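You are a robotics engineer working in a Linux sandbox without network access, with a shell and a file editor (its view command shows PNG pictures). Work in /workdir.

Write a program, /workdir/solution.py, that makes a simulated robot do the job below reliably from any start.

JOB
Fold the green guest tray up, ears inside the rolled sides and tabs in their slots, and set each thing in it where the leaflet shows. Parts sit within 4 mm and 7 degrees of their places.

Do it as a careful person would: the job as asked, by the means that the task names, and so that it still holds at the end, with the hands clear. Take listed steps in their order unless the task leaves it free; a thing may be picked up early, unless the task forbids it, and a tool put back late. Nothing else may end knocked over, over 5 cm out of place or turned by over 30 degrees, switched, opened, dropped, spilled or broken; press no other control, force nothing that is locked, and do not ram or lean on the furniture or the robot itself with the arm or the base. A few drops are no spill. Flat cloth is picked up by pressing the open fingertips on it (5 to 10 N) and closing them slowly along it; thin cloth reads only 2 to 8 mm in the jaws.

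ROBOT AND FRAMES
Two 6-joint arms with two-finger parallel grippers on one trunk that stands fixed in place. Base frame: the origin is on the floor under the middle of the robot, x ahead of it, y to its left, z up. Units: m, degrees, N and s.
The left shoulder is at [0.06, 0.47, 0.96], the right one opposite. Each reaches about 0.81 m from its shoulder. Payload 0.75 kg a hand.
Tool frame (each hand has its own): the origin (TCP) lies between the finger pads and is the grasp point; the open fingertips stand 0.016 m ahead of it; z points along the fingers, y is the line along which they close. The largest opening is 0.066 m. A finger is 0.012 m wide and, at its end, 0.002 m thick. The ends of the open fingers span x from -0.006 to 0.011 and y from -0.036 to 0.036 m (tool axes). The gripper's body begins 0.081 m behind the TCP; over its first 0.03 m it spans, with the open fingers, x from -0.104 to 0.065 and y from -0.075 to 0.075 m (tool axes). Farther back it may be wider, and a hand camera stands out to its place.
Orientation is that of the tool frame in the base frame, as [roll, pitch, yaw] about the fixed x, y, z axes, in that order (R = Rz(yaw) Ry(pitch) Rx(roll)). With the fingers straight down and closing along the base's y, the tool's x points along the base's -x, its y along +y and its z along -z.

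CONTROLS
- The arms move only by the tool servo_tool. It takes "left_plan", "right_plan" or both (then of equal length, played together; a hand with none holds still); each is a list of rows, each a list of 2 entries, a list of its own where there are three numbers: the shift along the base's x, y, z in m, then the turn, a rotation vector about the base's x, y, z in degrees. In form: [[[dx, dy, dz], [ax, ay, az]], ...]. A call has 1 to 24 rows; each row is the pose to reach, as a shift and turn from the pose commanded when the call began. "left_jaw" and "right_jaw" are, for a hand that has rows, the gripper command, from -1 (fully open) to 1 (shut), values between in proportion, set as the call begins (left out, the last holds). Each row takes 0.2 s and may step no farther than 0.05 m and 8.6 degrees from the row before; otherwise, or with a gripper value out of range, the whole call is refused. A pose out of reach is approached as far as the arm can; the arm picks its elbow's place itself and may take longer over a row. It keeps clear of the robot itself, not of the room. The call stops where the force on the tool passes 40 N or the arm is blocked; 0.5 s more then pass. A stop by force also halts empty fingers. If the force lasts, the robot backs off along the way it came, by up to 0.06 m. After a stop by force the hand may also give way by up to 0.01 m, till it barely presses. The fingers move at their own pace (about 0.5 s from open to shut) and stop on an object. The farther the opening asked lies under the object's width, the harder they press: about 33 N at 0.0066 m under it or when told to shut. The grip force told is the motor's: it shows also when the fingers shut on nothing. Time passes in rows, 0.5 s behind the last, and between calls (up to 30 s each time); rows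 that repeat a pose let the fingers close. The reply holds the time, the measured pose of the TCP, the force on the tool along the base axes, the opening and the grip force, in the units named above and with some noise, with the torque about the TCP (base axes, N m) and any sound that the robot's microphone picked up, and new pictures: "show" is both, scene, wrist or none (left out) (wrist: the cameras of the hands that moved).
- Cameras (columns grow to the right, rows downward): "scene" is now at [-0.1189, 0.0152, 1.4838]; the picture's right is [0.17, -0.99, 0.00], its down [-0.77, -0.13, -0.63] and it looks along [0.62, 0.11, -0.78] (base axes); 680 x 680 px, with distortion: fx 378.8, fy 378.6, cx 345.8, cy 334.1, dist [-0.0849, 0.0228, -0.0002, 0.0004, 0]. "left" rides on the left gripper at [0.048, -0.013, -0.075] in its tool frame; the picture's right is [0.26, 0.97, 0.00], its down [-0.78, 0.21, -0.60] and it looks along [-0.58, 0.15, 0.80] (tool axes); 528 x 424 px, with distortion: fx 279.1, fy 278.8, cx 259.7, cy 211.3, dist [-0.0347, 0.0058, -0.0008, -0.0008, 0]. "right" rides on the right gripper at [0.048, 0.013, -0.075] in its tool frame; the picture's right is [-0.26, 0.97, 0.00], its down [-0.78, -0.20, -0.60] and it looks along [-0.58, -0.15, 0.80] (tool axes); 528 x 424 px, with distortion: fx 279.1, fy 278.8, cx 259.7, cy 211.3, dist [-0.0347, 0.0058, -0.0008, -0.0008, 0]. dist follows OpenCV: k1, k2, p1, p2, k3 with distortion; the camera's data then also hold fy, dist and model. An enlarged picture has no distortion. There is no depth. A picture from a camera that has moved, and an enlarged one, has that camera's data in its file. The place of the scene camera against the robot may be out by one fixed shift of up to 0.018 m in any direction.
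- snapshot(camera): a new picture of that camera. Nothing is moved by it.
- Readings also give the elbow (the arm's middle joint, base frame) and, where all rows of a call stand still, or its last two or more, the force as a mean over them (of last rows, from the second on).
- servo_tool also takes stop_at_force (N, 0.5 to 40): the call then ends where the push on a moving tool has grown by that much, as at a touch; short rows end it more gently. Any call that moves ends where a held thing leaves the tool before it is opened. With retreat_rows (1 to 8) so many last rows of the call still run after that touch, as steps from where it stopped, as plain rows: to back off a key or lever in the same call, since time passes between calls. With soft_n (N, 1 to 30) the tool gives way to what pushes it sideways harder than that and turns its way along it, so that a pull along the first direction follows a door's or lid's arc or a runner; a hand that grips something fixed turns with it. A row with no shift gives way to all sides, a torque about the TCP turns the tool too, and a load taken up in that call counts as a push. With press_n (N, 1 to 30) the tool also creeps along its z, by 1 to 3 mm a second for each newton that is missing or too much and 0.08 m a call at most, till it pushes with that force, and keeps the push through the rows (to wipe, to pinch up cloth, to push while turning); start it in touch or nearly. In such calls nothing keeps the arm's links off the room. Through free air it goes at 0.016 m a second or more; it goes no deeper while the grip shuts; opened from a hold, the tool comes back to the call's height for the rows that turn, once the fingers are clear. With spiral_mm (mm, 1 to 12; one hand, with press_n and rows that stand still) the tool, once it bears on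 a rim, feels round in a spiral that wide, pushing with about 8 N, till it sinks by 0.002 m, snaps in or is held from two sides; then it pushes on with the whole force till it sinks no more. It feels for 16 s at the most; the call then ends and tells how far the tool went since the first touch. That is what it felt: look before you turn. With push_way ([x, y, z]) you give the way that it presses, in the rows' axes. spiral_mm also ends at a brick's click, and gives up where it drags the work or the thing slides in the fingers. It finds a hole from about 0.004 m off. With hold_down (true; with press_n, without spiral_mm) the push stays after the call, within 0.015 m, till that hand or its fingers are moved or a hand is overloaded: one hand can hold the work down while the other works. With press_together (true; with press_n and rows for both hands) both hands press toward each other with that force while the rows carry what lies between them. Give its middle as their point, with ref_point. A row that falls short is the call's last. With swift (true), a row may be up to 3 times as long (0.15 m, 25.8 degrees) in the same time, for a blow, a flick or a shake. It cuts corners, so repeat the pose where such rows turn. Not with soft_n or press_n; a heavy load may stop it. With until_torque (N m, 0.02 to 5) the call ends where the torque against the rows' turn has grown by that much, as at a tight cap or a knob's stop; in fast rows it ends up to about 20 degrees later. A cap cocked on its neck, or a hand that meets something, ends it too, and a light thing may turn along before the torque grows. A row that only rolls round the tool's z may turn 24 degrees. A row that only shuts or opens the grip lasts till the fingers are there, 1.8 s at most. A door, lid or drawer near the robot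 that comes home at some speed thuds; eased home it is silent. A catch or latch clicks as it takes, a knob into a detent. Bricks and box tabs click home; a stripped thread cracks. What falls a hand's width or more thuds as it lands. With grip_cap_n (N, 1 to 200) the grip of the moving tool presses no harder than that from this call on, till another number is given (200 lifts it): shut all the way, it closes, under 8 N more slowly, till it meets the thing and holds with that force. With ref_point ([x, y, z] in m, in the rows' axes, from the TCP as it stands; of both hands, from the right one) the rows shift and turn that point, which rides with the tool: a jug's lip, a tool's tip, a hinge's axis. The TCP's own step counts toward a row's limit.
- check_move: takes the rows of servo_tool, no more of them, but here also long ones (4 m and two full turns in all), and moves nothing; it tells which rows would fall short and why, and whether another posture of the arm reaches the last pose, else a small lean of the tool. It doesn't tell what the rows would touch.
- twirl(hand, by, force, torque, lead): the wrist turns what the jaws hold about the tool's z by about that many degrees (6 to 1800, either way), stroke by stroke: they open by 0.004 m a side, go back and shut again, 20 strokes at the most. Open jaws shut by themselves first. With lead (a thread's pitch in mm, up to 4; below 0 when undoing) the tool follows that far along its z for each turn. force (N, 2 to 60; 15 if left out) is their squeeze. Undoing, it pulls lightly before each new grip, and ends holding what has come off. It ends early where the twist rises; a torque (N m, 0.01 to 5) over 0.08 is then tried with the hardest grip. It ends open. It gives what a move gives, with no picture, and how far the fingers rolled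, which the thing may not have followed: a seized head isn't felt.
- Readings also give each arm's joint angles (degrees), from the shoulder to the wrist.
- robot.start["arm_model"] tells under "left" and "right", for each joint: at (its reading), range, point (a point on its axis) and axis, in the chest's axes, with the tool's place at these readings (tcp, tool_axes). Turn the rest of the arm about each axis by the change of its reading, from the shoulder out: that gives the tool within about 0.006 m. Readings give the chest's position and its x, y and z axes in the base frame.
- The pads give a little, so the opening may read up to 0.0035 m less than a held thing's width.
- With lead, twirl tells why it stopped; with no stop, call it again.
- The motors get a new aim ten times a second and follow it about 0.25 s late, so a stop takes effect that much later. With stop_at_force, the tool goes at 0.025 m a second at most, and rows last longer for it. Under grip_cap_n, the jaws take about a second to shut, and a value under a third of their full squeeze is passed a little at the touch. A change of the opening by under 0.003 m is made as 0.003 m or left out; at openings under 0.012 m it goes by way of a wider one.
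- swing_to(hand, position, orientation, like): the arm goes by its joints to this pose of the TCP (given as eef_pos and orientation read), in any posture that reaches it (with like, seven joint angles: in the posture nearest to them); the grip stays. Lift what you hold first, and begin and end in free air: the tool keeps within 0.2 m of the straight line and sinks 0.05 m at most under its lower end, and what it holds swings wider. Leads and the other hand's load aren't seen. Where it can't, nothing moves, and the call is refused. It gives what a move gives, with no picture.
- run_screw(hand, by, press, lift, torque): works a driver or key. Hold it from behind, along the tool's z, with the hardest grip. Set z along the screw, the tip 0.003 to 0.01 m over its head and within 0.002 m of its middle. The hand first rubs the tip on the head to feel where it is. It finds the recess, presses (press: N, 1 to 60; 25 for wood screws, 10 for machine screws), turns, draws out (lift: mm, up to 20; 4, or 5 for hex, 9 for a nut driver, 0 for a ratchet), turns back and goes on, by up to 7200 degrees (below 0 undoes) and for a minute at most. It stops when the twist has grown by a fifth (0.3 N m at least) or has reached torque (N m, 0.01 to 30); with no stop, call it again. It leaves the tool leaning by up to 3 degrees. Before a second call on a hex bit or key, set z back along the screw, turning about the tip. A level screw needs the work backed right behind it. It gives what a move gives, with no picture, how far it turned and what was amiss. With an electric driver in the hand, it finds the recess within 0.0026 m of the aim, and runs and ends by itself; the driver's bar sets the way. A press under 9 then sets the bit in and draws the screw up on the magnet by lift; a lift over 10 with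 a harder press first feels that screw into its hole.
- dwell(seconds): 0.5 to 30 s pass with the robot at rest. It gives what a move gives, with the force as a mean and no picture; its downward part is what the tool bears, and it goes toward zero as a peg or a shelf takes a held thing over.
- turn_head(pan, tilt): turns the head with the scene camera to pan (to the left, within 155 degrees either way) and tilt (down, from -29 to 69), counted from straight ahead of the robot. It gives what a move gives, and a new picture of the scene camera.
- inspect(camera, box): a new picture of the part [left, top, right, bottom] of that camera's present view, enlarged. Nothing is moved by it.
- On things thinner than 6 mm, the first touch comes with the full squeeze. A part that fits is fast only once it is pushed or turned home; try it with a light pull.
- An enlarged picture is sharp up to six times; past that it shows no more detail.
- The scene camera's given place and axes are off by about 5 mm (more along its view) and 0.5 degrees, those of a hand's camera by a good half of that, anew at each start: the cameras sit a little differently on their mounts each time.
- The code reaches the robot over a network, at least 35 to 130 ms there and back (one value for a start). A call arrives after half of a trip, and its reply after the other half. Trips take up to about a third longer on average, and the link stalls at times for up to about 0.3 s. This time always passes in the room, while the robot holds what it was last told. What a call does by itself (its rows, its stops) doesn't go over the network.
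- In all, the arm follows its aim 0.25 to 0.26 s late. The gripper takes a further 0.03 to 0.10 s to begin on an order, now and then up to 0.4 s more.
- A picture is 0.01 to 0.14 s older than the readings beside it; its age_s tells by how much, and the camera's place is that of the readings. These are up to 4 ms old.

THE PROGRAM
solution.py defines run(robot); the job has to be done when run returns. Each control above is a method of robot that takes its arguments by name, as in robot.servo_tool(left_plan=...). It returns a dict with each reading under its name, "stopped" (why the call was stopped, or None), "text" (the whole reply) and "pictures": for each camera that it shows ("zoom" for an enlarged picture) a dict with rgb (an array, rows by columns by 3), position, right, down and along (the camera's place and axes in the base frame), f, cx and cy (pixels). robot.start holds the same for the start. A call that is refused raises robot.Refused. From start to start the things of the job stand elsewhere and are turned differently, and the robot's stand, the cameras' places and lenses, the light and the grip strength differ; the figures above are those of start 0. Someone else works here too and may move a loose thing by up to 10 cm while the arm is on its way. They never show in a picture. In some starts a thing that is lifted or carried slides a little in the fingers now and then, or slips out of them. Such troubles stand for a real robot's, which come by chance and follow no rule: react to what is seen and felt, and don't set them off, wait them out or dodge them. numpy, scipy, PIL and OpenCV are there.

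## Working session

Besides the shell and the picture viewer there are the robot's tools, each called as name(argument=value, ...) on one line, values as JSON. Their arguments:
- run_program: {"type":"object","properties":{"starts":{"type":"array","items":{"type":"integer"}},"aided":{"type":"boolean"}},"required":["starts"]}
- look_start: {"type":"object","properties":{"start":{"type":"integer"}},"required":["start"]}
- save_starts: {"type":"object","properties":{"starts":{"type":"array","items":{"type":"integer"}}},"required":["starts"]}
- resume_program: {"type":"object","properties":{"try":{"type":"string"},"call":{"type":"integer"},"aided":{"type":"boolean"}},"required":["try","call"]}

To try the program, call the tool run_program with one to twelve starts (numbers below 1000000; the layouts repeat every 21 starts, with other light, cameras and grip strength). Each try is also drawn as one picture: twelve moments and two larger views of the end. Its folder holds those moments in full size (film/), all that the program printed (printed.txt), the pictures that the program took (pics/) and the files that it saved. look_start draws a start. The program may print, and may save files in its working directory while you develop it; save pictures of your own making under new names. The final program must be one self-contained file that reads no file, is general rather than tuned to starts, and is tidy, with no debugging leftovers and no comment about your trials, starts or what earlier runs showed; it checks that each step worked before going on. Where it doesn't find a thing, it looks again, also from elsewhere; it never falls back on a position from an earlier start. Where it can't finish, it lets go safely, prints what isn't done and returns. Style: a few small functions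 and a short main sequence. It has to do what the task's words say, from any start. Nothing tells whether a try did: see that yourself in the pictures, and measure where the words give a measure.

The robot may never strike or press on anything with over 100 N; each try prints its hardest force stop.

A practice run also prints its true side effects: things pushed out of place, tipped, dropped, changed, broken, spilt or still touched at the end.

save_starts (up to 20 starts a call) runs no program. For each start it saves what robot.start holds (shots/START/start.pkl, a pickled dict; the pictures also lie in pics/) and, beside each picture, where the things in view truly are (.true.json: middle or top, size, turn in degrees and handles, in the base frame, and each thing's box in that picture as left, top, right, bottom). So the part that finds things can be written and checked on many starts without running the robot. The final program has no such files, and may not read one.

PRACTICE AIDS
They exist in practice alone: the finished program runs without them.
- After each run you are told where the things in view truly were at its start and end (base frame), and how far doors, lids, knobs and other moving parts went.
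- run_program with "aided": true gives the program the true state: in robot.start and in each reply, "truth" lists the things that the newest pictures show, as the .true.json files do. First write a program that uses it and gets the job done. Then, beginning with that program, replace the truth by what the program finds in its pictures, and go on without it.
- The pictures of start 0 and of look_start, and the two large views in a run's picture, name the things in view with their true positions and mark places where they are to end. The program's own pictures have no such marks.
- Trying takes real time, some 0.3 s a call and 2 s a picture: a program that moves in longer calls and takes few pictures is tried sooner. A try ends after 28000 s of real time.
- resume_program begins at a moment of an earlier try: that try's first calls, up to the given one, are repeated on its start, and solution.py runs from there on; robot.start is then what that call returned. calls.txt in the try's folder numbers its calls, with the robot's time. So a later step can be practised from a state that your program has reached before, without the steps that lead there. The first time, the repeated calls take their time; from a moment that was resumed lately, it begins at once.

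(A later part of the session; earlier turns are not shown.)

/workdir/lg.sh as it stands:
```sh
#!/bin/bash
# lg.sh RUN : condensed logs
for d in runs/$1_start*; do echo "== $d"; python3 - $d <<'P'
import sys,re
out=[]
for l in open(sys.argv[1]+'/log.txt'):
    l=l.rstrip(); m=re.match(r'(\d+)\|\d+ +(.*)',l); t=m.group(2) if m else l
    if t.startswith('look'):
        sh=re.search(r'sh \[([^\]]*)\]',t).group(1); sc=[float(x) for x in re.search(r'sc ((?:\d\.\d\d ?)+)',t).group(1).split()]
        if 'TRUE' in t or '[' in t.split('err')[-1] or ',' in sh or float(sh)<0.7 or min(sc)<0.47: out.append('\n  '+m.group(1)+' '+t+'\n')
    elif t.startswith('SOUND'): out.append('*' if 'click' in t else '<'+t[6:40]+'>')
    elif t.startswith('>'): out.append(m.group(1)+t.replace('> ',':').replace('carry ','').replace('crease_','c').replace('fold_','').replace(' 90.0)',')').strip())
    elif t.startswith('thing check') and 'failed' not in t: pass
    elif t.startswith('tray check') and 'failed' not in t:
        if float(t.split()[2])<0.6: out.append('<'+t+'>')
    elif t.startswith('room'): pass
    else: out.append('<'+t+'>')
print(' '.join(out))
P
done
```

```bash
cd /workdir && ./lg.sh 069 | head -300
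```

```text
== runs/069_start21
<edge 354 board 372 right -213 place (420.1 20.0 0.0) leaflet (634.7 82.4 -2.1)> 64:mouthwash (564.1 -203.2) r8 r 90:slide 104:slide 119:wall -1 142:shift 158:cback_wall 190:wall 1 213:ear -1 1 243:ear 1 1 269:ear -1 -1 293:ear 1 -1 319:cend 1 338:cend -1 359:roll_end 1 * 394:roll_end -1 * 428:lip balm tin (453.6 -35.5 91.3) r6 l <thing check failed {'lip balm tin': 0}> <Setback: the lip balm tin is not where it was> 440:lip balm tin (454.3 -35.4 91.4) r6 l 
  461 look (427.0 19.0 1.4) sh [0.69] sc 0.54 0.54 0.70 0.70 0.86 90 90 90 90 90 90 90 89 92 90 89 92 p-1 7s err (-0.8 -0.0 -0.1)
 <lip balm tin seen (-1.7 -0.4 0.0) true (-1.9 -0.0 -0.0)> 461:hand lotion (455.0 19.7 91.4) r5 l <thing check failed {'hand lotion': np.float32(0.30038598)}> <Setback: the hand lotion is not where it was> 
  470 look (427.0 19.0 1.3) sh [0.67] sc 0.53 0.52 0.70 0.72 0.86 90 90 90 90 90 90 90 89 92 90 89 92 p-1 8s err (-0.8 -0.0 -0.2)
 470:hand lotion (455.0 19.7 91.3) r5 l 
  494 look (427.2 19.0 1.3) sh [0.65] sc 0.53 0.66 0.68 0.71 0.86 90 90 90 90 90 90 90 89 92 90 89 92 p-1 7s err (-0.6 -0.0 -0.3)
 <hand lotion seen (-1.3 0.6 0.0) true (-0.9 1.0 -0.0)> 494:mouthwash (454.0 74.6 91.3) r7 r 
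  523 look (427.3 19.0 1.2) sh [0.64] sc 0.66 0.63 0.66 0.73 0.86 90 90 90 90 90 90 90 89 92 90 89 92 p-1 10s err (-0.5 -0.0 -0.3)
 <mouthwash seen (2.3 0.7 0.0) true (2.1 -0.0 -0.0)> 523:mouthwash (454.1 74.6 91.2) r8 l 
  551 look (427.3 19.0 1.2) sh [0.64] sc 0.66 0.66 0.66 0.70 0.86 90 90 90 90 90 90 90 89 92 90 89 92 p-1 9s err (-0.6 -0.0 -0.3)
 <mouthwash seen (1.0 1.7 0.0) true (1.1 2.0 0.0)> 551:cotton pad box (402.2 -23.5 91.2) r8 r 
  578 look (427.2 19.0 1.2) sh [0.66] sc 0.66 0.64 0.65 0.71 0.86 90 90 90 90 90 90 90 89 92 90 89 92 p-1 9s err (-0.6 -0.0 -0.3)
 <cotton pad box seen (0.3 0.6 -0.7) true (-0.1 0.5 -0.0)> 578:guest soap (400.3 60.5 91.2) r8 l 
  601 look (426.0 19.0 1.2) sh [0.61] sc 0.66 0.63 0.66 0.58 0.86 90 90 90 90 90 90 90 89 92 90 89 92 p-1 10s err (-1.8 -0.0 -0.3)
 <guest soap seen (-2.5 -2.8 -0.2) true (-2.2 -2.4 -1.0)> 601:guest soap (399.1 60.4 91.2) r8 l 
  625 look (426.0 19.0 1.2) sh [0.65] sc 0.67 0.65 0.66 0.61 0.86 90 90 90 90 90 90 90 89 92 90 89 92 p-1 9s err (-1.8 -0.0 -0.3)
 <guest soap seen (0.4 1.1 0.8) true (1.0 1.5 0.0)> <The tray is folded and filled.> <end>
== runs/069_start22
<edge 343 board 428 right -161 place (409.2 65.0 0.0) leaflet (621.9 122.3 2.8)> 
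  62 look (477.7 153.5 13.8) sh [0.92] sc 0.56 0.53 0.58 0.70 0.76 0 0 0 0 0 0 0 0 0 0 0 0 p1 11s err (0.0 0.0 0.0) [lip balm tin off [ 2.4  0.6 -1. ] tilt 4]
 62:lip balm tin (483.2 388.8) r8 l 88:cotton pad box (503.2 -161.2) r8 r <thing check failed {'cotton pad box': 0}> <Setback: the cotton pad box is not where it was> 100:cotton pad box (503.2 -161.2) r8 r 125:slide 138:slide 151:wall -1 180:shift 197:cback_wall 222:wall 1 244:ear -1 1 269:ear 1 1 <tray check 0.57 corr (1.0 -4.5 0.1) err (-0.3 -4.4 -0.4)> 293:ear -1 -1 318:ear 1 -1 347:cend 1 367:cend -1 388:shift 401:roll_end 1 * 434:roll_end -1 * 471:lip balm tin (439.2 15.7 88.9) r6 l <lip balm tin seen (0.2 -1.4 -0.0) true (0.5 -1.0 -0.0)> 499:hand lotion (442.4 70.5 88.9) r8 l <thing check failed {'hand lotion': np.float32(0.4110623)}> <Setback: the hand lotion is not where it was> 511:hand lotion (442.4 70.5 88.9) r8 l <hand lotion seen (1.3 -0.5 -0.0) true (2.5 -1.0 -0.0)> 533:mouthwash (513.2 -1.2) r8 r 561:mouthwash (443.6 125.5 88.9) r7 l <mouthwash seen (1.0 -1.5 0.0) true (1.5 -2.0 0.0)> 586:cotton pad box (387.7 29.6 88.8) r6 r <cotton pad box seen (-0.1 1.2 0.7) true (0.5 1.3 -1.0)> 613:guest soap (389.4 113.6 88.8) r8 l <guest soap seen (0.7 0.3 0.2) true (1.6 -1.2 0.0)> <The tray is folded and filled.> <end>
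== runs/069_start31
<Setback: the pictures of the blank do not agree> <Setback: the pictures of the blank do not agree> <Setback: the pictures of the blank do not agree> <Not done: folding and filling the tray (the tries are used up).> <end>
== runs/069_start33
<edge 352 board 325 right -251 place (418.1 5.0 0.0) leaflet (636.0 42.2 -0.6)> 61:mouthwash (522.1 -251.2) r8 r 94:slide 
  110 look (505.5 8.1 -17.2) sh [0.1, 0.92] sc 0.63 0.49 0.57 0.73 0.90 0 0 0 0 0 0 0 0 0 0 0 0 p1 15s err (0.3 0.4 -0.1)
 110:slide <tray check 0.56 corr (-3.6 0.9 0.6) err (-3.3 1.2 0.5)> 124:wall -1 150:shift 167:cback_wall 189:wall 1 213:ear -1 1 243:ear 1 1 265:ear -1 -1 287:ear 1 -1 314:cend 1 331:cend -1 354:roll_end 1 * 392:roll_end -1 * 427:lip balm tin (445.7 -38.6 93.6) r6 l <thing check failed {'lip balm tin': np.float64(0.3600085031017027)}> <Setback: the lip balm tin is not where it was> 
  438 look (416.9 14.8 3.6) sh [0.66] sc 0.62 0.53 0.60 0.73 0.90 90 90 90 90 90 90 90 89 92 90 89 92 p-1 7s err (-0.2 0.8 -0.3)
 438:lip balm tin (446.3 -38.5 93.6) r6 l 
  464 look (416.7 14.6 3.6) sh [0.67] sc 0.63 0.54 0.59 0.72 0.85 90 90 90 90 90 90 90 89 92 90 89 92 p-1 8s err (-0.4 0.7 -0.3)
 <lip balm tin seen (0.3 2.2 0.0) true (-0.7 3.8 0.0)> 464:lip balm tin (446.1 -38.7 93.6) r5 r 
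  488 look (416.9 14.5 3.6) sh [0.65] sc 0.63 0.54 0.57 0.73 0.86 90 90 90 90 90 90 90 89 92 90 89 92 p-1 8s err (-0.1 1.5 -0.3)
 <lip balm tin seen (2.2 -0.8 0.0) true (3.1 0.6 0.0)> 488:hand lotion (444.9 16.2 93.6) r8 l 
  517 look (416.8 14.4 3.6) sh [0.66] sc 0.62 0.63 0.60 0.73 0.86 90 90 90 90 90 90 90 89 92 90 89 92 p-1 9s err (-0.3 1.4 -0.3)
 <hand lotion seen (-0.8 -0.3 0.0) true (0.0 -0.1 0.0)> 517:mouthwash (441.3 71.0 93.6) r7 r 
  548 look (416.7 14.3 3.6) sh [0.67] sc 0.64 0.63 0.60 0.73 0.86 90 90 90 90 90 90 90 89 92 90 89 92 p-1 9s err (-0.3 1.4 -0.3)
 <mouthwash seen (1.1 -0.7 0.0) true (2.1 -1.1 0.0)> 548:cotton pad box (393.4 -29.2 93.6) r8 r 
  572 look (416.9 14.5 3.6) sh [0.64] sc 0.64 0.61 0.62 0.74 0.86 90 90 90 90 90 90 90 89 92 90 89 92 p-1 8s err (-0.1 1.5 -0.3)
 <cotton pad box seen (2.4 -1.3 -0.6) true (3.6 -1.3 -1.0)> 572:cotton pad box (393.6 -29.0 93.6) r8 r 
  599 look (416.9 14.5 3.6) sh [0.65] sc 0.64 0.62 0.58 0.73 0.86 90 90 90 90 90 90 90 89 92 90 89 92 p-1 8s err (-0.1 1.5 -0.3)
 <cotton pad box seen (2.8 -0.6 -0.6) true (3.6 -1.3 0.0)> 599:cotton pad box (393.6 -29.0 93.6) r8 r 
  625 look (416.9 14.5 3.6) sh [0.66] sc 0.65 0.63 0.60 0.73 0.86 90 90 90 90 90 90 90 89 92 90 89 92 p-1 8s err (-0.1 1.5 -0.3)
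 <cotton pad box seen (0.6 3.2 -1.1) true (0.9 2.9 -1.0)> 625:cotton pad box (393.6 -29.0 93.6) r8 r 
  651 look (416.9 14.5 3.5) sh [0.67] sc 0.64 0.63 0.58 0.73 0.86 90 90 90 90 90 90 90 89 92 90 89 92 p-1 9s err (-0.1 1.5 -0.3)
 <cotton pad box seen (1.6 0.6 -0.5) true (1.8 0.9 0.0)> 651:guest soap (388.4 54.8 93.5) r8 l 
  671 look (416.9 14.5 3.6) sh [0.67] sc 0.64 0.60 0.58 0.58 0.86 90 90 90 90 90 90 90 89 92 90 89 92 p-1 11s err (-0.1 1.5 -0.3)
 <guest soap seen (-0.5 -0.5 -0.1) true (0.9 -0.9 0.0)> <The tray is folded and filled.> <end>
== runs/069_start35
<edge 348 board 275 right -311 place (414.3 -35.0 0.0) leaflet (623.0 -44.6 -0.9)> 60:slide 70:slide 80:wall -1 105:shift 122:cback_wall 149:wall 1 172:ear -1 1 197:ear 1 1 
  220 look (425.8 -38.1 4.6) sh [0.85] sc 0.62 0.57 0.60 0.73 0.77 88 88 84 -23 92 0 0 0 0 0 0 0 p-1 15s err (0.0 -0.6 0.4) TRUE 89 86 84 -21 86 -0 -0 0 0 1 0 -0
 220:ear -1 -1 246:ear 1 -1 272:cend 1 292:cend -1 307:shift 319:roll_end 1 * 352:roll_end -1 * 383:lip balm tin (441.0 -94.9 91.1) r4 l <lip balm tin seen (0.6 0.3 0.0) true (-2.5 -1.0 0.0)> 411:hand lotion (442.3 -39.9 91.0) r8 l <hand lotion seen (-1.2 0.5 -0.0) true (-0.5 1.0 0.0)> 438:mouthwash (441.3 15.1 91.0) r5 r <mouthwash seen (-3.9 2.0 0.0) true (-3.4 2.1 0.0)> 467:mouthwash (441.4 15.1 91.0) r8 l <mouthwash seen (1.3 1.0 -0.0) true (1.5 1.0 -0.0)> 493:cotton pad box (389.1 -82.7 91.0) r8 r <cotton pad box seen (-3.3 -1.5 1.5) true (-2.6 -0.2 -0.0)> 529:cotton pad box (389.1 -82.9 91.0) r8 r <cotton pad box seen (-1.5 -0.3 0.0) true (-0.5 0.7 -1.0)> 566:guest soap (387.7 1.3 91.0) r8 l <guest soap seen (-0.7 -1.2 -0.5) true (-0.6 -1.7 -1.0)> <The tray is folded and filled.> <end>
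== runs/069_start37
<edge 307 board 323 right -266 place (385.0 0.0 0.0) leaflet (593.9 -1.7 -0.0)> 59:cotton pad box (406.9 -236.5) r8 r 81:slide 93:wall -1 116:shift 131:cback_wall 156:wall 1 181:ear -1 1 205:ear 1 1 233:ear -1 -1 261:ear 1 -1 285:cend 1 305:cend -1 325:roll_end 1 * 359:roll_end -1 * 393:lip balm tin (423.5 -61.0 93.9) r5 l <lip balm tin seen (-1.3 -1.0 -0.0) true (-1.0 -1.2 0.0)> 422:hand lotion (422.1 -5.9 93.9) r8 l <hand lotion seen (-0.6 0.1 -0.0) true (0.0 -0.1 0.0)> 450:mouthwash (418.4 48.9 93.9) r8 r <mouthwash seen (-1.0 -0.7 -0.0) true (0.0 -1.9 -0.0)> 478:cotton pad box (371.1 -51.5 93.8) r8 r <tray check 0.50 corr (0.9 -0.5 0.1) err (1.5 -0.1 -0.1)> <cotton pad box seen (-1.1 -1.6 -0.8) true (-0.5 -3.0 -1.0)> 502:guest soap (365.5 32.3 93.8) r8 l <guest soap seen (-0.5 1.6 -0.3) true (0.9 0.1 -1.0)> <The tray is folded and filled.> <end>
== runs/069_start39
<edge 358 board 275 right -312 place (423.7 -30.0 0.0) leaflet (632.6 -31.0 2.6)> 61:slide 74:wall -1 99:shift 119:cback_wall 144:wall 1 165:ear -1 1 194:ear 1 1 222:ear -1 -1 247:ear 1 -1 273:cend 1 295:cend -1 <STOP stopped in row 18 (right hand): the held thing left the tool> <Setback: stopped in row 18 (right hand): the held thing left the tool; the commanded pose is now the measured one> 309:cend -1 328:shift 346:roll_end 1 * 382:roll_end -1 * 419:lip balm tin (557.7 77.9) r1 l <thing check failed {'lip balm tin': np.float64(0.36216836385441814)}> <Setback: the lip balm tin is not where it was> 433:lip balm tin (557.7 77.9) r1 l 464:lip balm tin (455.5 -82.2 90.1) r4 l <lip balm tin seen (-3.4 -3.1 0.0) true (-2.0 -2.0 0.0)> 499:lip balm tin (455.5 -82.2 90.1) r6 r <lip balm tin seen (1.1 0.4 0.0) true (2.0 1.0 0.0)> 523:hand lotion (457.4 -27.2 90.1) r8 l <hand lotion seen (-2.2 -1.2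 -0.0) true (-1.0 0.0 0.0)> 547:hand lotion (457.5 -27.2 90.1) r8 r <hand lotion seen (1.9 -0.8 0.0) true (3.0 -0.0 0.0)> 571:mouthwash (457.5 27.8 90.1) r8 r <mouthwash seen (0.6 -1.9 -0.0) true (2.0 -1.0 0.0)> 597:cotton pad box (517.7 -182.1) r8 r 625:cotton pad box (403.8 -69.2 89.9) r8 r <tray check 0.55 corr (0.4 0.4 0.2) err (-0.9 1.1 0.2)> <cotton pad box seen (1.4 -0.2 -0.4) true (2.0 0.0 1.0)> 653:guest soap (403.6 14.9 89.9) r8 l <guest soap seen (0.6 -0.7 -0.1) true (1.0 0.0 1.0)> <The tray is folded and filled.> <end>
== runs/069_start40
<edge 301 board 230 right -364 place (385.0 -80.0 0.0) leaflet (578.6 -83.1 -1.1)> 62:slide 75:wall -1 99:shift 118:cback_wall 146:wall 1 171:wall -1 192:ear -1 1 219:ear 1 1 246:ear -1 -1 276:ear 1 -1 304:shift 321:cend 1 341:cend -1 358:roll_end 1 * 392:roll_end -1 * 428:lip balm tin (460.7 55.9) r8 l <thing check failed {'lip balm tin': np.float64(0.30671027823377267)}> <Setback: the lip balm tin is not where it was> 442:lip balm tin (460.7 55.9) r8 l 473:lip balm tin (416.5 -139.5 89.4) r6 r <lip balm tin seen (1.7 2.2 0.0) true (2.4 2.1 0.0)> 498:lip balm tin (416.7 -139.4 89.5) r6 r <lip balm tin seen (1.8 -0.0 -0.0) true (2.4 1.1 0.0)> 520:hand lotion (419.0 -84.6 89.5) r8 l <thing check failed {'hand lotion': np.float32(0.40119177)}> <Setback: the hand lotion is not where it was> 532:hand lotion (419.1 -84.4 89.5) r8 l <hand lotion seen (-1.4 0.6 -0.0) true (-0.5 1.0 -0.0)> 564:mouthwash (419.8 -29.4 89.5) r8 r <thing check failed {'mouthwash': 0}> <Setback: the mouthwash is not where it was> 578:mouthwash (419.7 -29.5 89.5) r8 r <mouthwash seen (1.4 3.0 -0.0) true (2.4 3.0 0.0)> 610:mouthwash (419.9 -29.4 89.4) r8 r <Not done: placing cotton pad box, guest soap (not to be found: mouthwash).> <end>
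```

```bash
cd /workdir && wc -l src/*.py && cat lg.sh && cat build.sh && ls runs | tail -20
```

```text
  117 src/00_head.py
  277 src/10_arm.py
  139 src/20_view.py
  190 src/30_tray.py
   57 src/35_state.py
   66 src/40_calib.py
  144 src/50_things.py
   38 src/55_room.py
   77 src/60_plan.py
  105 src/65_bench.py
  103 src/66_look.py
  133 src/70_fold.py
  110 src/75_steps.py
   98 src/80_carry.py
  189 src/85_order.py
 1843 total
#!/bin/bash
# lg.sh RUN : condensed logs
for d in runs/$1_start*; do echo "== $d"; python3 - $d <<'P'
import sys,re
out=[]
for l in open(sys.argv[1]+'/log.txt'):
    l=l.rstrip(); m=re.match(r'(\d+)\|\d+ +(.*)',l); t=m.group(2) if m else l
    if t.startswith('look'):
        sh=re.search(r'sh \[([^\]]*)\]',t).group(1); sc=[float(x) for x in re.search(r'sc ((?:\d\.\d\d ?)+)',t).group(1).split()]
        if 'TRUE' in t or '[' in t.split('err')[-1] or ',' in sh or float(sh)<0.7 or min(sc)<0.47: out.append('\n  '+m.group(1)+' '+t+'\n')
    elif t.startswith('SOUND'): out.append('*' if 'click' in t else '<'+t[6:40]+'>')
    elif t.startswith('>'): out.append(m.group(1)+t.replace('> ',':').replace('carry ','').replace('crease_','c').replace('fold_','').replace(' 90.0)',')').strip())
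    elif t.startswith('thing check') and 'failed' not in t: pass
    elif t.startswith('tray check') and 'failed' not in t:
        if float(t.split()[2])<0.6: out.append('<'+t+'>')
    elif t.startswith('room'): pass
    else: out.append('<'+t+'>')
print(' '.join(out))
P
done
#!/bin/bash
# build.sh [dev scripts]: all of src, then the harness and the given dev scripts
cd /workdir
if [ -z "$1" ]; then cat src/*.py > solution.py; else cat src/*.py h/harness.py > solution.py; for f in "$@"; do cat h/$f.py >> solution.py; done; fi
python3 -m py_compile solution.py
067_start13
067_start15
067_start18
067_start4
067_start7
067_start9
068_start1
068_start11
068_start13
068_start4
068_start7
068_start9
069_start21
069_start22
069_start31
069_start33
069_start35
069_start37
069_start39
069_start40
```

```bash
cd /workdir && cat src/00_head.py src/10_arm.py src/20_view.py
```

```text
"""Fold the green guest tray and set the five things in it.

Lengths are in mm, angles in degrees, forces in N. The axes are those of the base frame,
with z counted from the table top. Poses are 4 x 4 matrices. A hand's pose is that of the
point between its fingertips.
"""
from copy import copy
from dataclasses import dataclass, field, replace
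from itertools import islice, product

import cv2
import numpy as np
from scipy import ndimage
from scipy.optimize import least_squares
from scipy.spatial import cKDTree

TABLE_HEIGHT = 740.0
X, Y, Z = np.eye(3)
ZERO = np.zeros(3)


class Setback(Exception):
    """A step did not go as planned; look again and retry."""


class GiveUp(Exception):
    """The job cannot be finished."""


# ---------------------------------------------------------------- geometry

def cos(angle):
    return np.cos(np.radians(angle))


def sin(angle):
    return np.sin(np.radians(angle))


def wrap(angle, period=360):
    return (angle + period / 2) % period - period / 2


def unit(vectors):
    return vectors / (np.linalg.norm(vectors, axis=-1, keepdims=True) + 1e-12)


def turn(axis, angle=1.0):
    """Rotation matrix for the rotation vector axis * angle."""
    return cv2.Rodrigues(np.radians(np.asarray(axis, float) * angle))[0]


def rotation_vector(rotation):
    return np.degrees(cv2.Rodrigues(np.ascontiguousarray(rotation))[0].ravel())


def frame(origin=ZERO, axes=np.eye(3)):
    pose = np.eye(4)
    pose[:3, :3], pose[:3, 3] = axes, origin
    return pose


def flat_pose(x, y, yaw, z=0.0):
    return frame([x, y, z], turn(Z, yaw))


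def mirror(face, side):
    return np.diag([face, side, 1.0, 1.0])


def pointing(lean, toward, azimuth):
    """Axes of a hand that points down, its body leaning to one azimuth and its camera on another."""
    return turn(turn(Z, toward) @ Y, lean) @ turn(Z, azimuth + 180) @ turn(Y, 180)


def yaw_of(pose):
    return np.degrees(np.arctan2(pose[1, 0], pose[0, 0]))


def nudge(change):
    """Pose for a shift and a rotation vector, given as six numbers."""
    return frame(change[:3], turn(change[3:]))


def swing(point, axis, angle):
    """Pose that turns space about a line."""
    rotation = turn(axis, angle)
    return frame(point - rotation @ point, rotation)


def inverse(pose):
    return frame(-pose[:3, :3].T @ pose[:3, 3], pose[:3, :3].T)


def apply(pose, points):
    return np.asarray(points) @ pose[:3, :3].T + pose[:3, 3]


def difference(start, end):
    """Shift and rotation vector that lead from one pose to another."""
    return end[:3, 3] - start[:3, 3], rotation_vector(end[:3, :3] @ start[:3, :3].T)


def apart(start, end):
    """Distance and angle between two poses."""
    return np.linalg.norm(difference(start, end), axis=1)


def in_place(pose, place, distance, angle):
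    return (apart(pose, place) < [distance, angle]).all()


def blend(start, end, part):
    shift, rotation = difference(start, end)
    return frame(start[:3, 3] + part * shift, turn(rotation, part) @ start[:3, :3])


# ---------------------------------------------------------------- the arms

SHOULDER = np.array([60.0, 470.0, 960.0 - TABLE_HEIGHT])
UPPER_ARM, FOREARM, WRIST_TO_TIP, TCP_TO_TIP = 305.9, 300.0, 215.7, 16.0
TOOL_IN_WRIST = np.array([[0.0, 0, 1], [0, 1, 0], [-1, 0, 0]])
WIDEST, CLEAR_HEIGHT, LEAFLET_SLOPE = 66.0, 125.0, 0.38
STIFFNESS = np.array([43, 265, 227, 10, 37, 10.4]) * np.pi / 180   # N m per degree
FRICTION = np.array([0.14, 0.107, 0.40, 0.18, 0.18, 0.12])         # degrees that a joint lags
LINK_MOMENTS = np.array([3.95, 2.6, 0.07])                         # N m, with the link level


def chain(side, joints):
    """Joint axes, a point on each, link directions and the hand's pose."""
    upper = turn(Z, joints[0]) @ turn(Y, joints[1])
    fore = upper @ turn(Y, joints[2] - 90)
    rolled = fore @ turn(X, joints[3])
    hand = rolled @ turn(Y, joints[4])
    shoulder = SHOULDER * [1, side, 1]
    elbow = shoulder + UPPER_ARM * upper[:, 2]
    wrist = elbow + FOREARM * fore[:, 0]
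    axes = np.array([Z, upper[:, 1], upper[:, 1], fore[:, 0], rolled[:, 1], hand[:, 0]])
    points = np.array([shoulder, shoulder, elbow, wrist, wrist, wrist])
    links = np.array([upper[:, 2], fore[:, 0], hand[:, 0]])
    pose = frame(wrist + WRIST_TO_TIP * hand[:, 0], hand @ turn(X, joints[5]) @ TOOL_IN_WRIST)
    return axes, points, links, pose


def forward(side, joints):
    return chain(side, joints)[3]


def shoulder_to_wrist(side, pose):
    return pose[:3, 3] - WRIST_TO_TIP * pose[:3, 2] - SHOULDER * [1, side, 1]


def within_reach(side, pose):
    """A hand's pose, drawn toward the shoulder if the arm would be stretched."""
    while np.linalg.norm(shoulder_to_wrist(side, pose)) > 585:
        pose = frame(-10 * unit(shoulder_to_wrist(side, pose) * [1, 1, 0])) @ pose
    return pose


def solve(side, pose):
    """Joint angles for a pose, with the elbow up and the wrist bent forward."""
    way = shoulder_to_wrist(side, pose)
    span = min(np.linalg.norm(way), UPPER_ARM + FOREARM - 0.1)
    pan = np.degrees(np.arctan2(way[1], way[0]))
    rise = np.arctan2(way[2], np.hypot(way[0], way[1]))
    rise += np.arccos((UPPER_ARM**2 + span**2 - FOREARM**2) / (2 * UPPER_ARM * span))
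    lean = 90 - np.degrees(rise)
    elbow = np.degrees(np.arccos((span**2 - UPPER_ARM**2 - FOREARM**2) / (2 * UPPER_ARM * FOREARM)))
    m = (turn(Z, pan) @ turn(Y, lean + elbow - 90)).T @ pose[:3, :3] @ TOOL_IN_WRIST.T
    wrist = np.arctan2([m[1, 0], np.hypot(m[0, 1], m[0, 2]), m[0, 1]], [-m[2, 0], m[0, 0], m[0, 2]])
    return np.r_[pan, lean, elbow, np.degrees(wrist)]


def sag(side, joints):
    """How far the arm's weight bends each joint."""
    axes, _, links, _ = chain(side, joints)
    carried = np.array([[1, 1, 1], [1, 1, 1], [0, 1, 1], [0, 0, 1], [0, 0, 1], [0, 0, 1]])
    return (axes @ np.cross(links, -Z).T * carried) @ LINK_MOMENTS / STIFFNESS


def wind_up(side, joints, force):
    """How far past its place each joint has to be aimed for the fingertips to exert a force."""
    axes, points, _, pose = chain(side, joints)
    return (axes * np.cross(pose[:3, 3] - points, force)).sum(1) / 1000 / STIFFNESS


@dataclass
class Step:
    """A pose to move to, the opening to have on the way and the force to exert there."""
    pose: np.ndarray
    jaws: float
    force: np.ndarray = field(default_factory=ZERO.copy)
    pace: float = 20.0          # mm for each row
    exact: bool = False         # work off the hand's error there
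    holding: bool = False       # something is carried and must not leave the fingers
    squeeze: float = 200.0      # the most that the fingers may press
    wait: float = 0.0           # seconds to stay there

    def moved(self, pose):
        """The step as seen from a frame in which its own has this pose, mirrored or not."""
        mirror = np.diag([1, np.sign(np.linalg.det(pose)), 1, 1])
        return replace(self, pose=pose @ self.pose @ mirror, force=pose[:3, :3] @ self.force)


class Hand:
    """One arm, with a model of its soft joints and of the errors of its readings."""

    def __init__(self, name, side, reply):
        self.name, self.side = name, side
        self.offsets, self.foot_error, self.mount_error = np.zeros(6), np.eye(4), np.eye(4)
        self.extra_lag, self.drive = np.zeros(6), np.zeros(6)
        self.read(reply)
        self.resync()
        self.aim, self.force = self.joints, ZERO

    def read(self, reply):
        roll, pitch, yaw = reply[self.name + "_orientation"]
        tcp = frame(np.array(reply[self.name + "_eef_pos"]) * 1000 - TABLE_HEIGHT * Z,
                    turn(Z, yaw) @ turn(Y, pitch) @ turn(X, roll))
        self.reading = solve(self.side, tcp @ frame(TCP_TO_TIP * Z))
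        self.opening, self.gripping = reply[self.name + "_opening"] * 1000, reply[self.name + "_grip_force"] > 2

    @property
    def joints(self):
        return self.reading + self.offsets

    @property
    def pose(self):
        return self.pose_at(self.joints)

    def pose_at(self, joints):
        return self.foot_error @ forward(self.side, joints)

    def joints_for(self, pose):
        return solve(self.side, inverse(self.foot_error) @ pose)

    def camera(self, reading, stated):
        """True pose of the hand's camera, from the pose that the robot states for it."""
        mount = inverse(forward(self.side, reading)) @ stated
        return self.pose_at(reading + self.offsets) @ mount @ self.mount_error

    def resync(self):
        """Take over the robot's command after it has reset it to the measured pose."""
        self.command = self.tcp(self.reading - sag(self.side, self.joints))

    def learn(self):
        """Put half of an error down to friction and half to the command not being where it was thought."""
        extra = self.extra_lag + self.drive * (self.aim - self.joints) / 2
        self.extra_lag = np.clip(extra, -0.12, 0.12)
        shift, rotation = difference(self.tcp(self.aim - self.offsets), self.tcp(self.reading))
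        self.command = frame(self.command[:3, 3] + shift / 2, turn(rotation, 0.5) @ self.command[:3, :3])

    def tcp(self, reading):
        return forward(self.side, reading) @ frame(-TCP_TO_TIP * Z)

    def targets(self, steps):
        """One pair of joint angles and force for each row on the way through the steps."""
        pose, force, targets = self.pose_at(self.aim), self.force, []
        for step in steps:
            distance, angle = apart(pose, step.pose)
            count = int(np.ceil(max(distance / step.pace, angle / 5,
                                    np.linalg.norm(step.force - force) / 4, 1)))
            parts = np.arange(1, count + 1) / count
            for part in np.r_[parts[:-1], 1 - np.array([0.45, 0.18, 0.06, 0]) / count] if step.exact else parts:
                targets.append((self.joints_for(blend(pose, step.pose, part)),
                                force + part * (step.force - force)))
            pose, force = step.pose, step.force
        return targets

    def rows(self, targets, moving):
        """Rows for servo_tool, with sag, friction and the wanted force allowed for."""
        start, rows, self.drive = self.command, [], np.zeros(6)
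        before = self.joints + wind_up(self.side, self.joints, self.force)
        for self.aim, self.force in targets:
            wanted = self.aim + wind_up(self.side, self.aim, self.force)
            self.drive, before = np.clip(self.drive + (wanted - before) / 0.06, -1, 1) * moving, wanted
            bend = sag(self.side, self.aim)
            lag = FRICTION + self.extra_lag + [0, 0.66 * abs(bend[1]), 0, 0, 0, 0]
            tcp = self.tcp(wanted - self.offsets - bend + self.drive * lag)
            excess = max(apart(self.command, tcp) / [48, 8.3])
            self.command = tcp if excess < 1 else blend(self.command, tcp, 1 / excess)
            shift, rotation = difference(start, self.command)
            rows.append([list(shift / 1000), list(rotation)])
        return rows


class Rig:
    """The robot: two hands, of which one moves at a time, and the cameras."""

    def __init__(self, robot):
        self.robot = robot
        self.hands = [Hand("left", 1, robot.start), Hand("right", -1, robot.start)]
        self.scene_error, self.clicks = np.eye(4), 0
        self.back = np.inf      # x that the hands keep in front of when they travel
        self.scene_picture = robot.start["pictures"]["scene"]

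    def other(self, hand):
        return self.hands[hand is self.hands[0]]

    def call(self, control, **arguments):
        reply = getattr(self.robot, control)(**arguments)
        self.clicks += str(reply.get("heard")).count("click")
        for hand in self.hands:
            if hand.name + "_eef_pos" in reply:
                hand.read(reply)
        return reply

    def play(self, hand, targets, step):
        """Move a hand through the targets while the other one keeps its pose and its push."""
        idle = self.other(hand)
        while targets:
            batch, targets = targets[:24], targets[24:]
            plans = {hand.name + "_plan": hand.rows(batch, True),
                     idle.name + "_plan": idle.rows([(idle.aim, idle.force)] * len(batch), False),
                     hand.name + "_jaw": float(np.clip(1 - 2 * step.jaws / WIDEST, -1, 1))}
            stopped = self.call("servo_tool", grip_cap_n=step.squeeze, **plans)["stopped"]
            if not stopped:
                continue
            hand.resync()
            idle.resync()
            if step.holding or "held thing" not in stopped:
                hand.aim, hand.force = hand.joints, ZERO
                raise Setback(stopped)
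            done = np.argmin([apart(hand.pose, hand.pose_at(aim))[0] for aim, _ in batch])
            targets = batch[min(done + 1, len(batch) - 1):] + targets

    def settle(self, hand, step):
        """Work off what is left of a hand's error in free air."""
        for _ in range(3):
            if (apart(hand.pose, step.pose) < [1, 0.6]).all():
                return
            hand.learn()
            self.play(hand, [(hand.aim, hand.force)] * 2, step)

    def follow(self, hand, steps):
        """Move a hand through steps, in as few calls as they allow."""
        pending = []
        for step, following in zip(steps, steps[1:] + [None]):
            pending.append(step)
            if step.exact or step.wait or not following or (following.jaws, following.squeeze) != (step.jaws, step.squeeze):
                self.play(hand, hand.targets(pending + [step]), step)
                pending = []
            if step.exact:
                self.settle(hand, step)
            if step.wait:
                self.call("dwell", seconds=step.wait)

    def travel(self, hand, step):
        """Swing a hand by its joints to a step, high over the table and clear of the leaflets on the way."""
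        def clear(pose, height):
            pose = frame(max(height - pose[2, 3], 0) * Z) @ pose
            x, _, z = hand_points(replace(step, pose=pose)).T
            return frame(min(self.back + (z * LEAFLET_SLOPE - x).min(), 0) * X) @ pose

        start, goal = (clear(pose, CLEAR_HEIGHT) for pose in (hand.pose_at(hand.aim), step.pose))
        first, last = hand.joints_for(start), hand.joints_for(goal)
        parts = np.linspace(0, 1, int(np.abs(last - first).max() // 10) + 2)
        route = [clear(hand.pose_at(first + part * (last - first)), blend(start, goal, part)[2, 3]) for part in parts]
        self.follow(hand, [replace(step, pose=pose, pace=30, exact=False) for pose in route] + [step])

    def park(self, hand):
        pose = frame([330, 450 * hand.side, 190], pointing(0, 0, 180 - 30 * hand.side))
        if apart(hand.pose, pose)[0] > 20:
            self.travel(hand, Step(pose, WIDEST))

    def park_both(self):
        for hand in self.hands:
            self.park(hand)

    def release(self):
        """Ease off, let go and lift the hands that are low."""
        for hand in self.hands:
            if hand.pose[2, 3] < 100:
                step = Step(hand.pose, min(hand.opening + 14 * hand.gripping, WIDEST))
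                self.follow(hand, [step, step, raised(step, 90)])

    def hand_view(self, hand):
        view = View(self.robot.snapshot(camera=hand.name)["pictures"][hand.name])
        view.pose = hand.camera(hand.reading, view.stated)
        return view

    def turn_head(self, pan, tilt):
        self.scene_picture = self.call("turn_head", pan=pan, tilt=tilt)["pictures"]["scene"]
        return View(self.scene_picture, self.scene_error)

    def zoom(self, point, size):
        """Enlarged view of the scene camera, so many mm across at a point."""
        whole = View(self.scene_picture, self.scene_error)
        half = whole.scale(point) * size / 2
        middle = np.clip(whole.project(point), half, np.array(whole.rgb.shape[1::-1]) - 1 - half)
        reply = self.robot.inspect(camera="scene", box=[int(edge) for edge in np.r_[middle - half, middle + half]])
        return View(reply["pictures"]["zoom"], self.scene_error)


# ---------------------------------------------------------------- pictures

class View:
    """A picture without distortion, and the pose of the camera that took it."""

    def __init__(self, picture, error=np.eye(4)):
        self.focal = np.array([picture["f"], picture.get("fy") or picture["f"]])
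        self.centre = np.array([picture["cx"], picture["cy"]])
        self.rgb = np.asarray(picture["rgb"])
        if picture.get("dist") is not None:
            lens = np.vstack([np.column_stack([np.diag(self.focal), self.centre]), Z])
            self.rgb = cv2.undistort(self.rgb, lens, np.array(picture["dist"], float))
        self.rgb = self.rgb.astype(np.float32)
        axes = np.column_stack([picture[name] for name in ("right", "down", "along")])
        self.stated = frame(np.array(picture["position"]) * 1000 - TABLE_HEIGHT * Z, axes)
        self.pose = error @ self.stated

    @property
    def eye(self):
        return self.pose[:3, 3]

    @property
    def middle(self):
        return np.array(self.rgb.shape[1::-1]) / 2

    def project(self, points):
        local = (points - self.eye) @ self.pose[:3, :3]
        return self.centre + self.focal * local[..., :2] / np.maximum(local[..., 2:], 5)

    def scale(self, point):
        """Pixels for each mm at a point."""
        return self.focal[0] / max((point - self.eye) @ self.pose[:3, 2], 50)

    def rays(self, pixels):
        slopes = (pixels - self.centre) / self.focal
        return slopes @ self.pose[:3, :2].T + self.pose[:3, 2]

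    def on_level(self, pixels, height=0.0):
        """Where the rays through these pixels meet a level plane."""
        rays = self.rays(pixels)
        return self.eye + rays * (height - self.eye[2]) / np.minimum(rays[..., 2:], -1e-3)

    def sample(self, image, pixels, order=1):
        return ndimage.map_coordinates(image, [pixels[..., 1], pixels[..., 0]], order=order, mode="nearest")

    def contains(self, pixels, border=4):
        return ((pixels > border) & (pixels < np.array(self.rgb.shape[1::-1]) - 1 - border)).all(-1)

    def paint(self, polygons):
        """Mask of the pixels covered by polygons in space."""
        mask = np.zeros(self.rgb.shape[:2], np.uint8)
        for polygon in polygons:
            corners = np.clip(self.project(polygon), -3e4, 3e4)
            cv2.fillPoly(mask, [np.round(corners * 16).astype(np.int32)], 1, shift=4)
        return mask > 0


def opened(mask, width):
    return cv2.morphologyEx(mask.astype(np.uint8), cv2.MORPH_OPEN, np.ones((width, width), np.uint8)) > 0


def grown(mask, width):
    return cv2.dilate(mask.astype(np.uint8), np.ones((2 * width + 1,) * 2, np.uint8)) > 0


def blobs(mask, smallest):
    """Masks of the connected parts of a mask, the largest first."""
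    _, labels, stats, _ = cv2.connectedComponentsWithStats(mask.astype(np.uint8), connectivity=4)
    areas = stats[1:, cv2.CC_STAT_AREA]
    return [labels == index + 1 for index in np.argsort(-areas) if areas[index] >= smallest]


def pixels_of(mask):
    return np.argwhere(mask)[:, ::-1].astype(float)


def borders(view, strength, inside):
    """Points where an image falls off steeply beside a mask, with the outward normals there."""
    smooth = cv2.GaussianBlur(strength, (0, 0), 0.9)
    fall = -np.dstack(np.gradient(smooth)[::-1])
    steep = np.linalg.norm(fall, axis=2)
    candidates = grown(inside, 3) & (steep > 2) & (steep > 0.12 * smooth)
    points, normals = pixels_of(candidates), unit(fall[candidates])
    before, here, after = (view.sample(steep, points + k * normals) for k in (-1, 0, 1))
    points += normals * (0.5 * (before - after) / np.minimum(before - 2 * here + after, -1e-6))[:, None]
    within = view.sample(smooth, points - 2.5 * normals)
    beyond = np.minimum(*(view.sample(smooth, points + k * normals) for k in (1.5, 3)))
    good = (here >= before) & (here > after) & (beyond < 0.5 * within) & view.contains(points)
    good &= view.sample(inside, points - 2.5 * normals, 0)
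    return points[good], normals[good]


def draw(view, outline):
    """Pixels and outward normals of an outline in space."""
    points, tangents, outwards = outline
    pixels = view.project(points)
    across = unit(view.project(points + tangents) - pixels)[:, ::-1] * [1, -1]
    return pixels, across * np.sign(((view.project(points + outwards) - pixels) * across).sum(1))[:, None]


def match(view, seen, outline, gate):
    """Pair border points with the nearest like-facing points of an outline in space."""
    (pixels, normals), (drawn, across) = seen, draw(view, outline)
    spacing = 2 * view.focal[0] / np.linalg.norm(outline[0] - view.eye, axis=1).min()
    weight = 2 * gate + 2 * spacing
    distance, nearest = cKDTree(np.c_[drawn, weight * across]).query(np.c_[pixels, weight * normals])
    miss = ((drawn[nearest] - pixels) * across[nearest]).sum(1)
    good = (distance < 1.3 * gate + spacing) & (np.abs(miss) < gate)
    return good, nearest, across[nearest]


def fit(model, sights, prior, spread, gates, start=None):
    """Adjust numbers so that outlines meet the borders seen.

    model(numbers) gives a pair of camera pose and thing's pose for each sight, which is a view,
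    its border points and the thing's outline. Returns the numbers and each sight's share of
    border points that were met.
    """
    def misses(numbers, pairs, gate):
        errors = [(numbers - prior) / spread]
        for (view, _, _), (camera, thing), (points, pixels, across) in zip(sights, model(numbers), pairs):
            view.pose = camera
            miss = ((view.project(apply(thing, points)) - pixels) * across).sum(1) / (0.3 * gate)
            errors.append(np.sign(miss) * np.sqrt(np.log1p(miss**2) * 40 / (len(miss) + 100)))
        return np.concatenate(errors)

    numbers, shares = np.array(prior if start is None else start, float), []
    for gate in gates:
        pairs, shares = [], []
        for (view, seen, outline), (camera, thing) in zip(sights, model(numbers)):
            view.pose = inverse(thing) @ camera
            good, nearest, across = match(view, seen, outline, gate)
            pairs.append((outline[0][nearest[good]], seen[0][good], across[good]))
            shares.append(good.sum() / max(len(good), 1))
        numbers = least_squares(misses, numbers, x_scale=spread, max_nfev=6, args=(pairs, gate)).x
    misses(numbers, pairs, gates[-1])
    return numbers, np.array(shares)
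```

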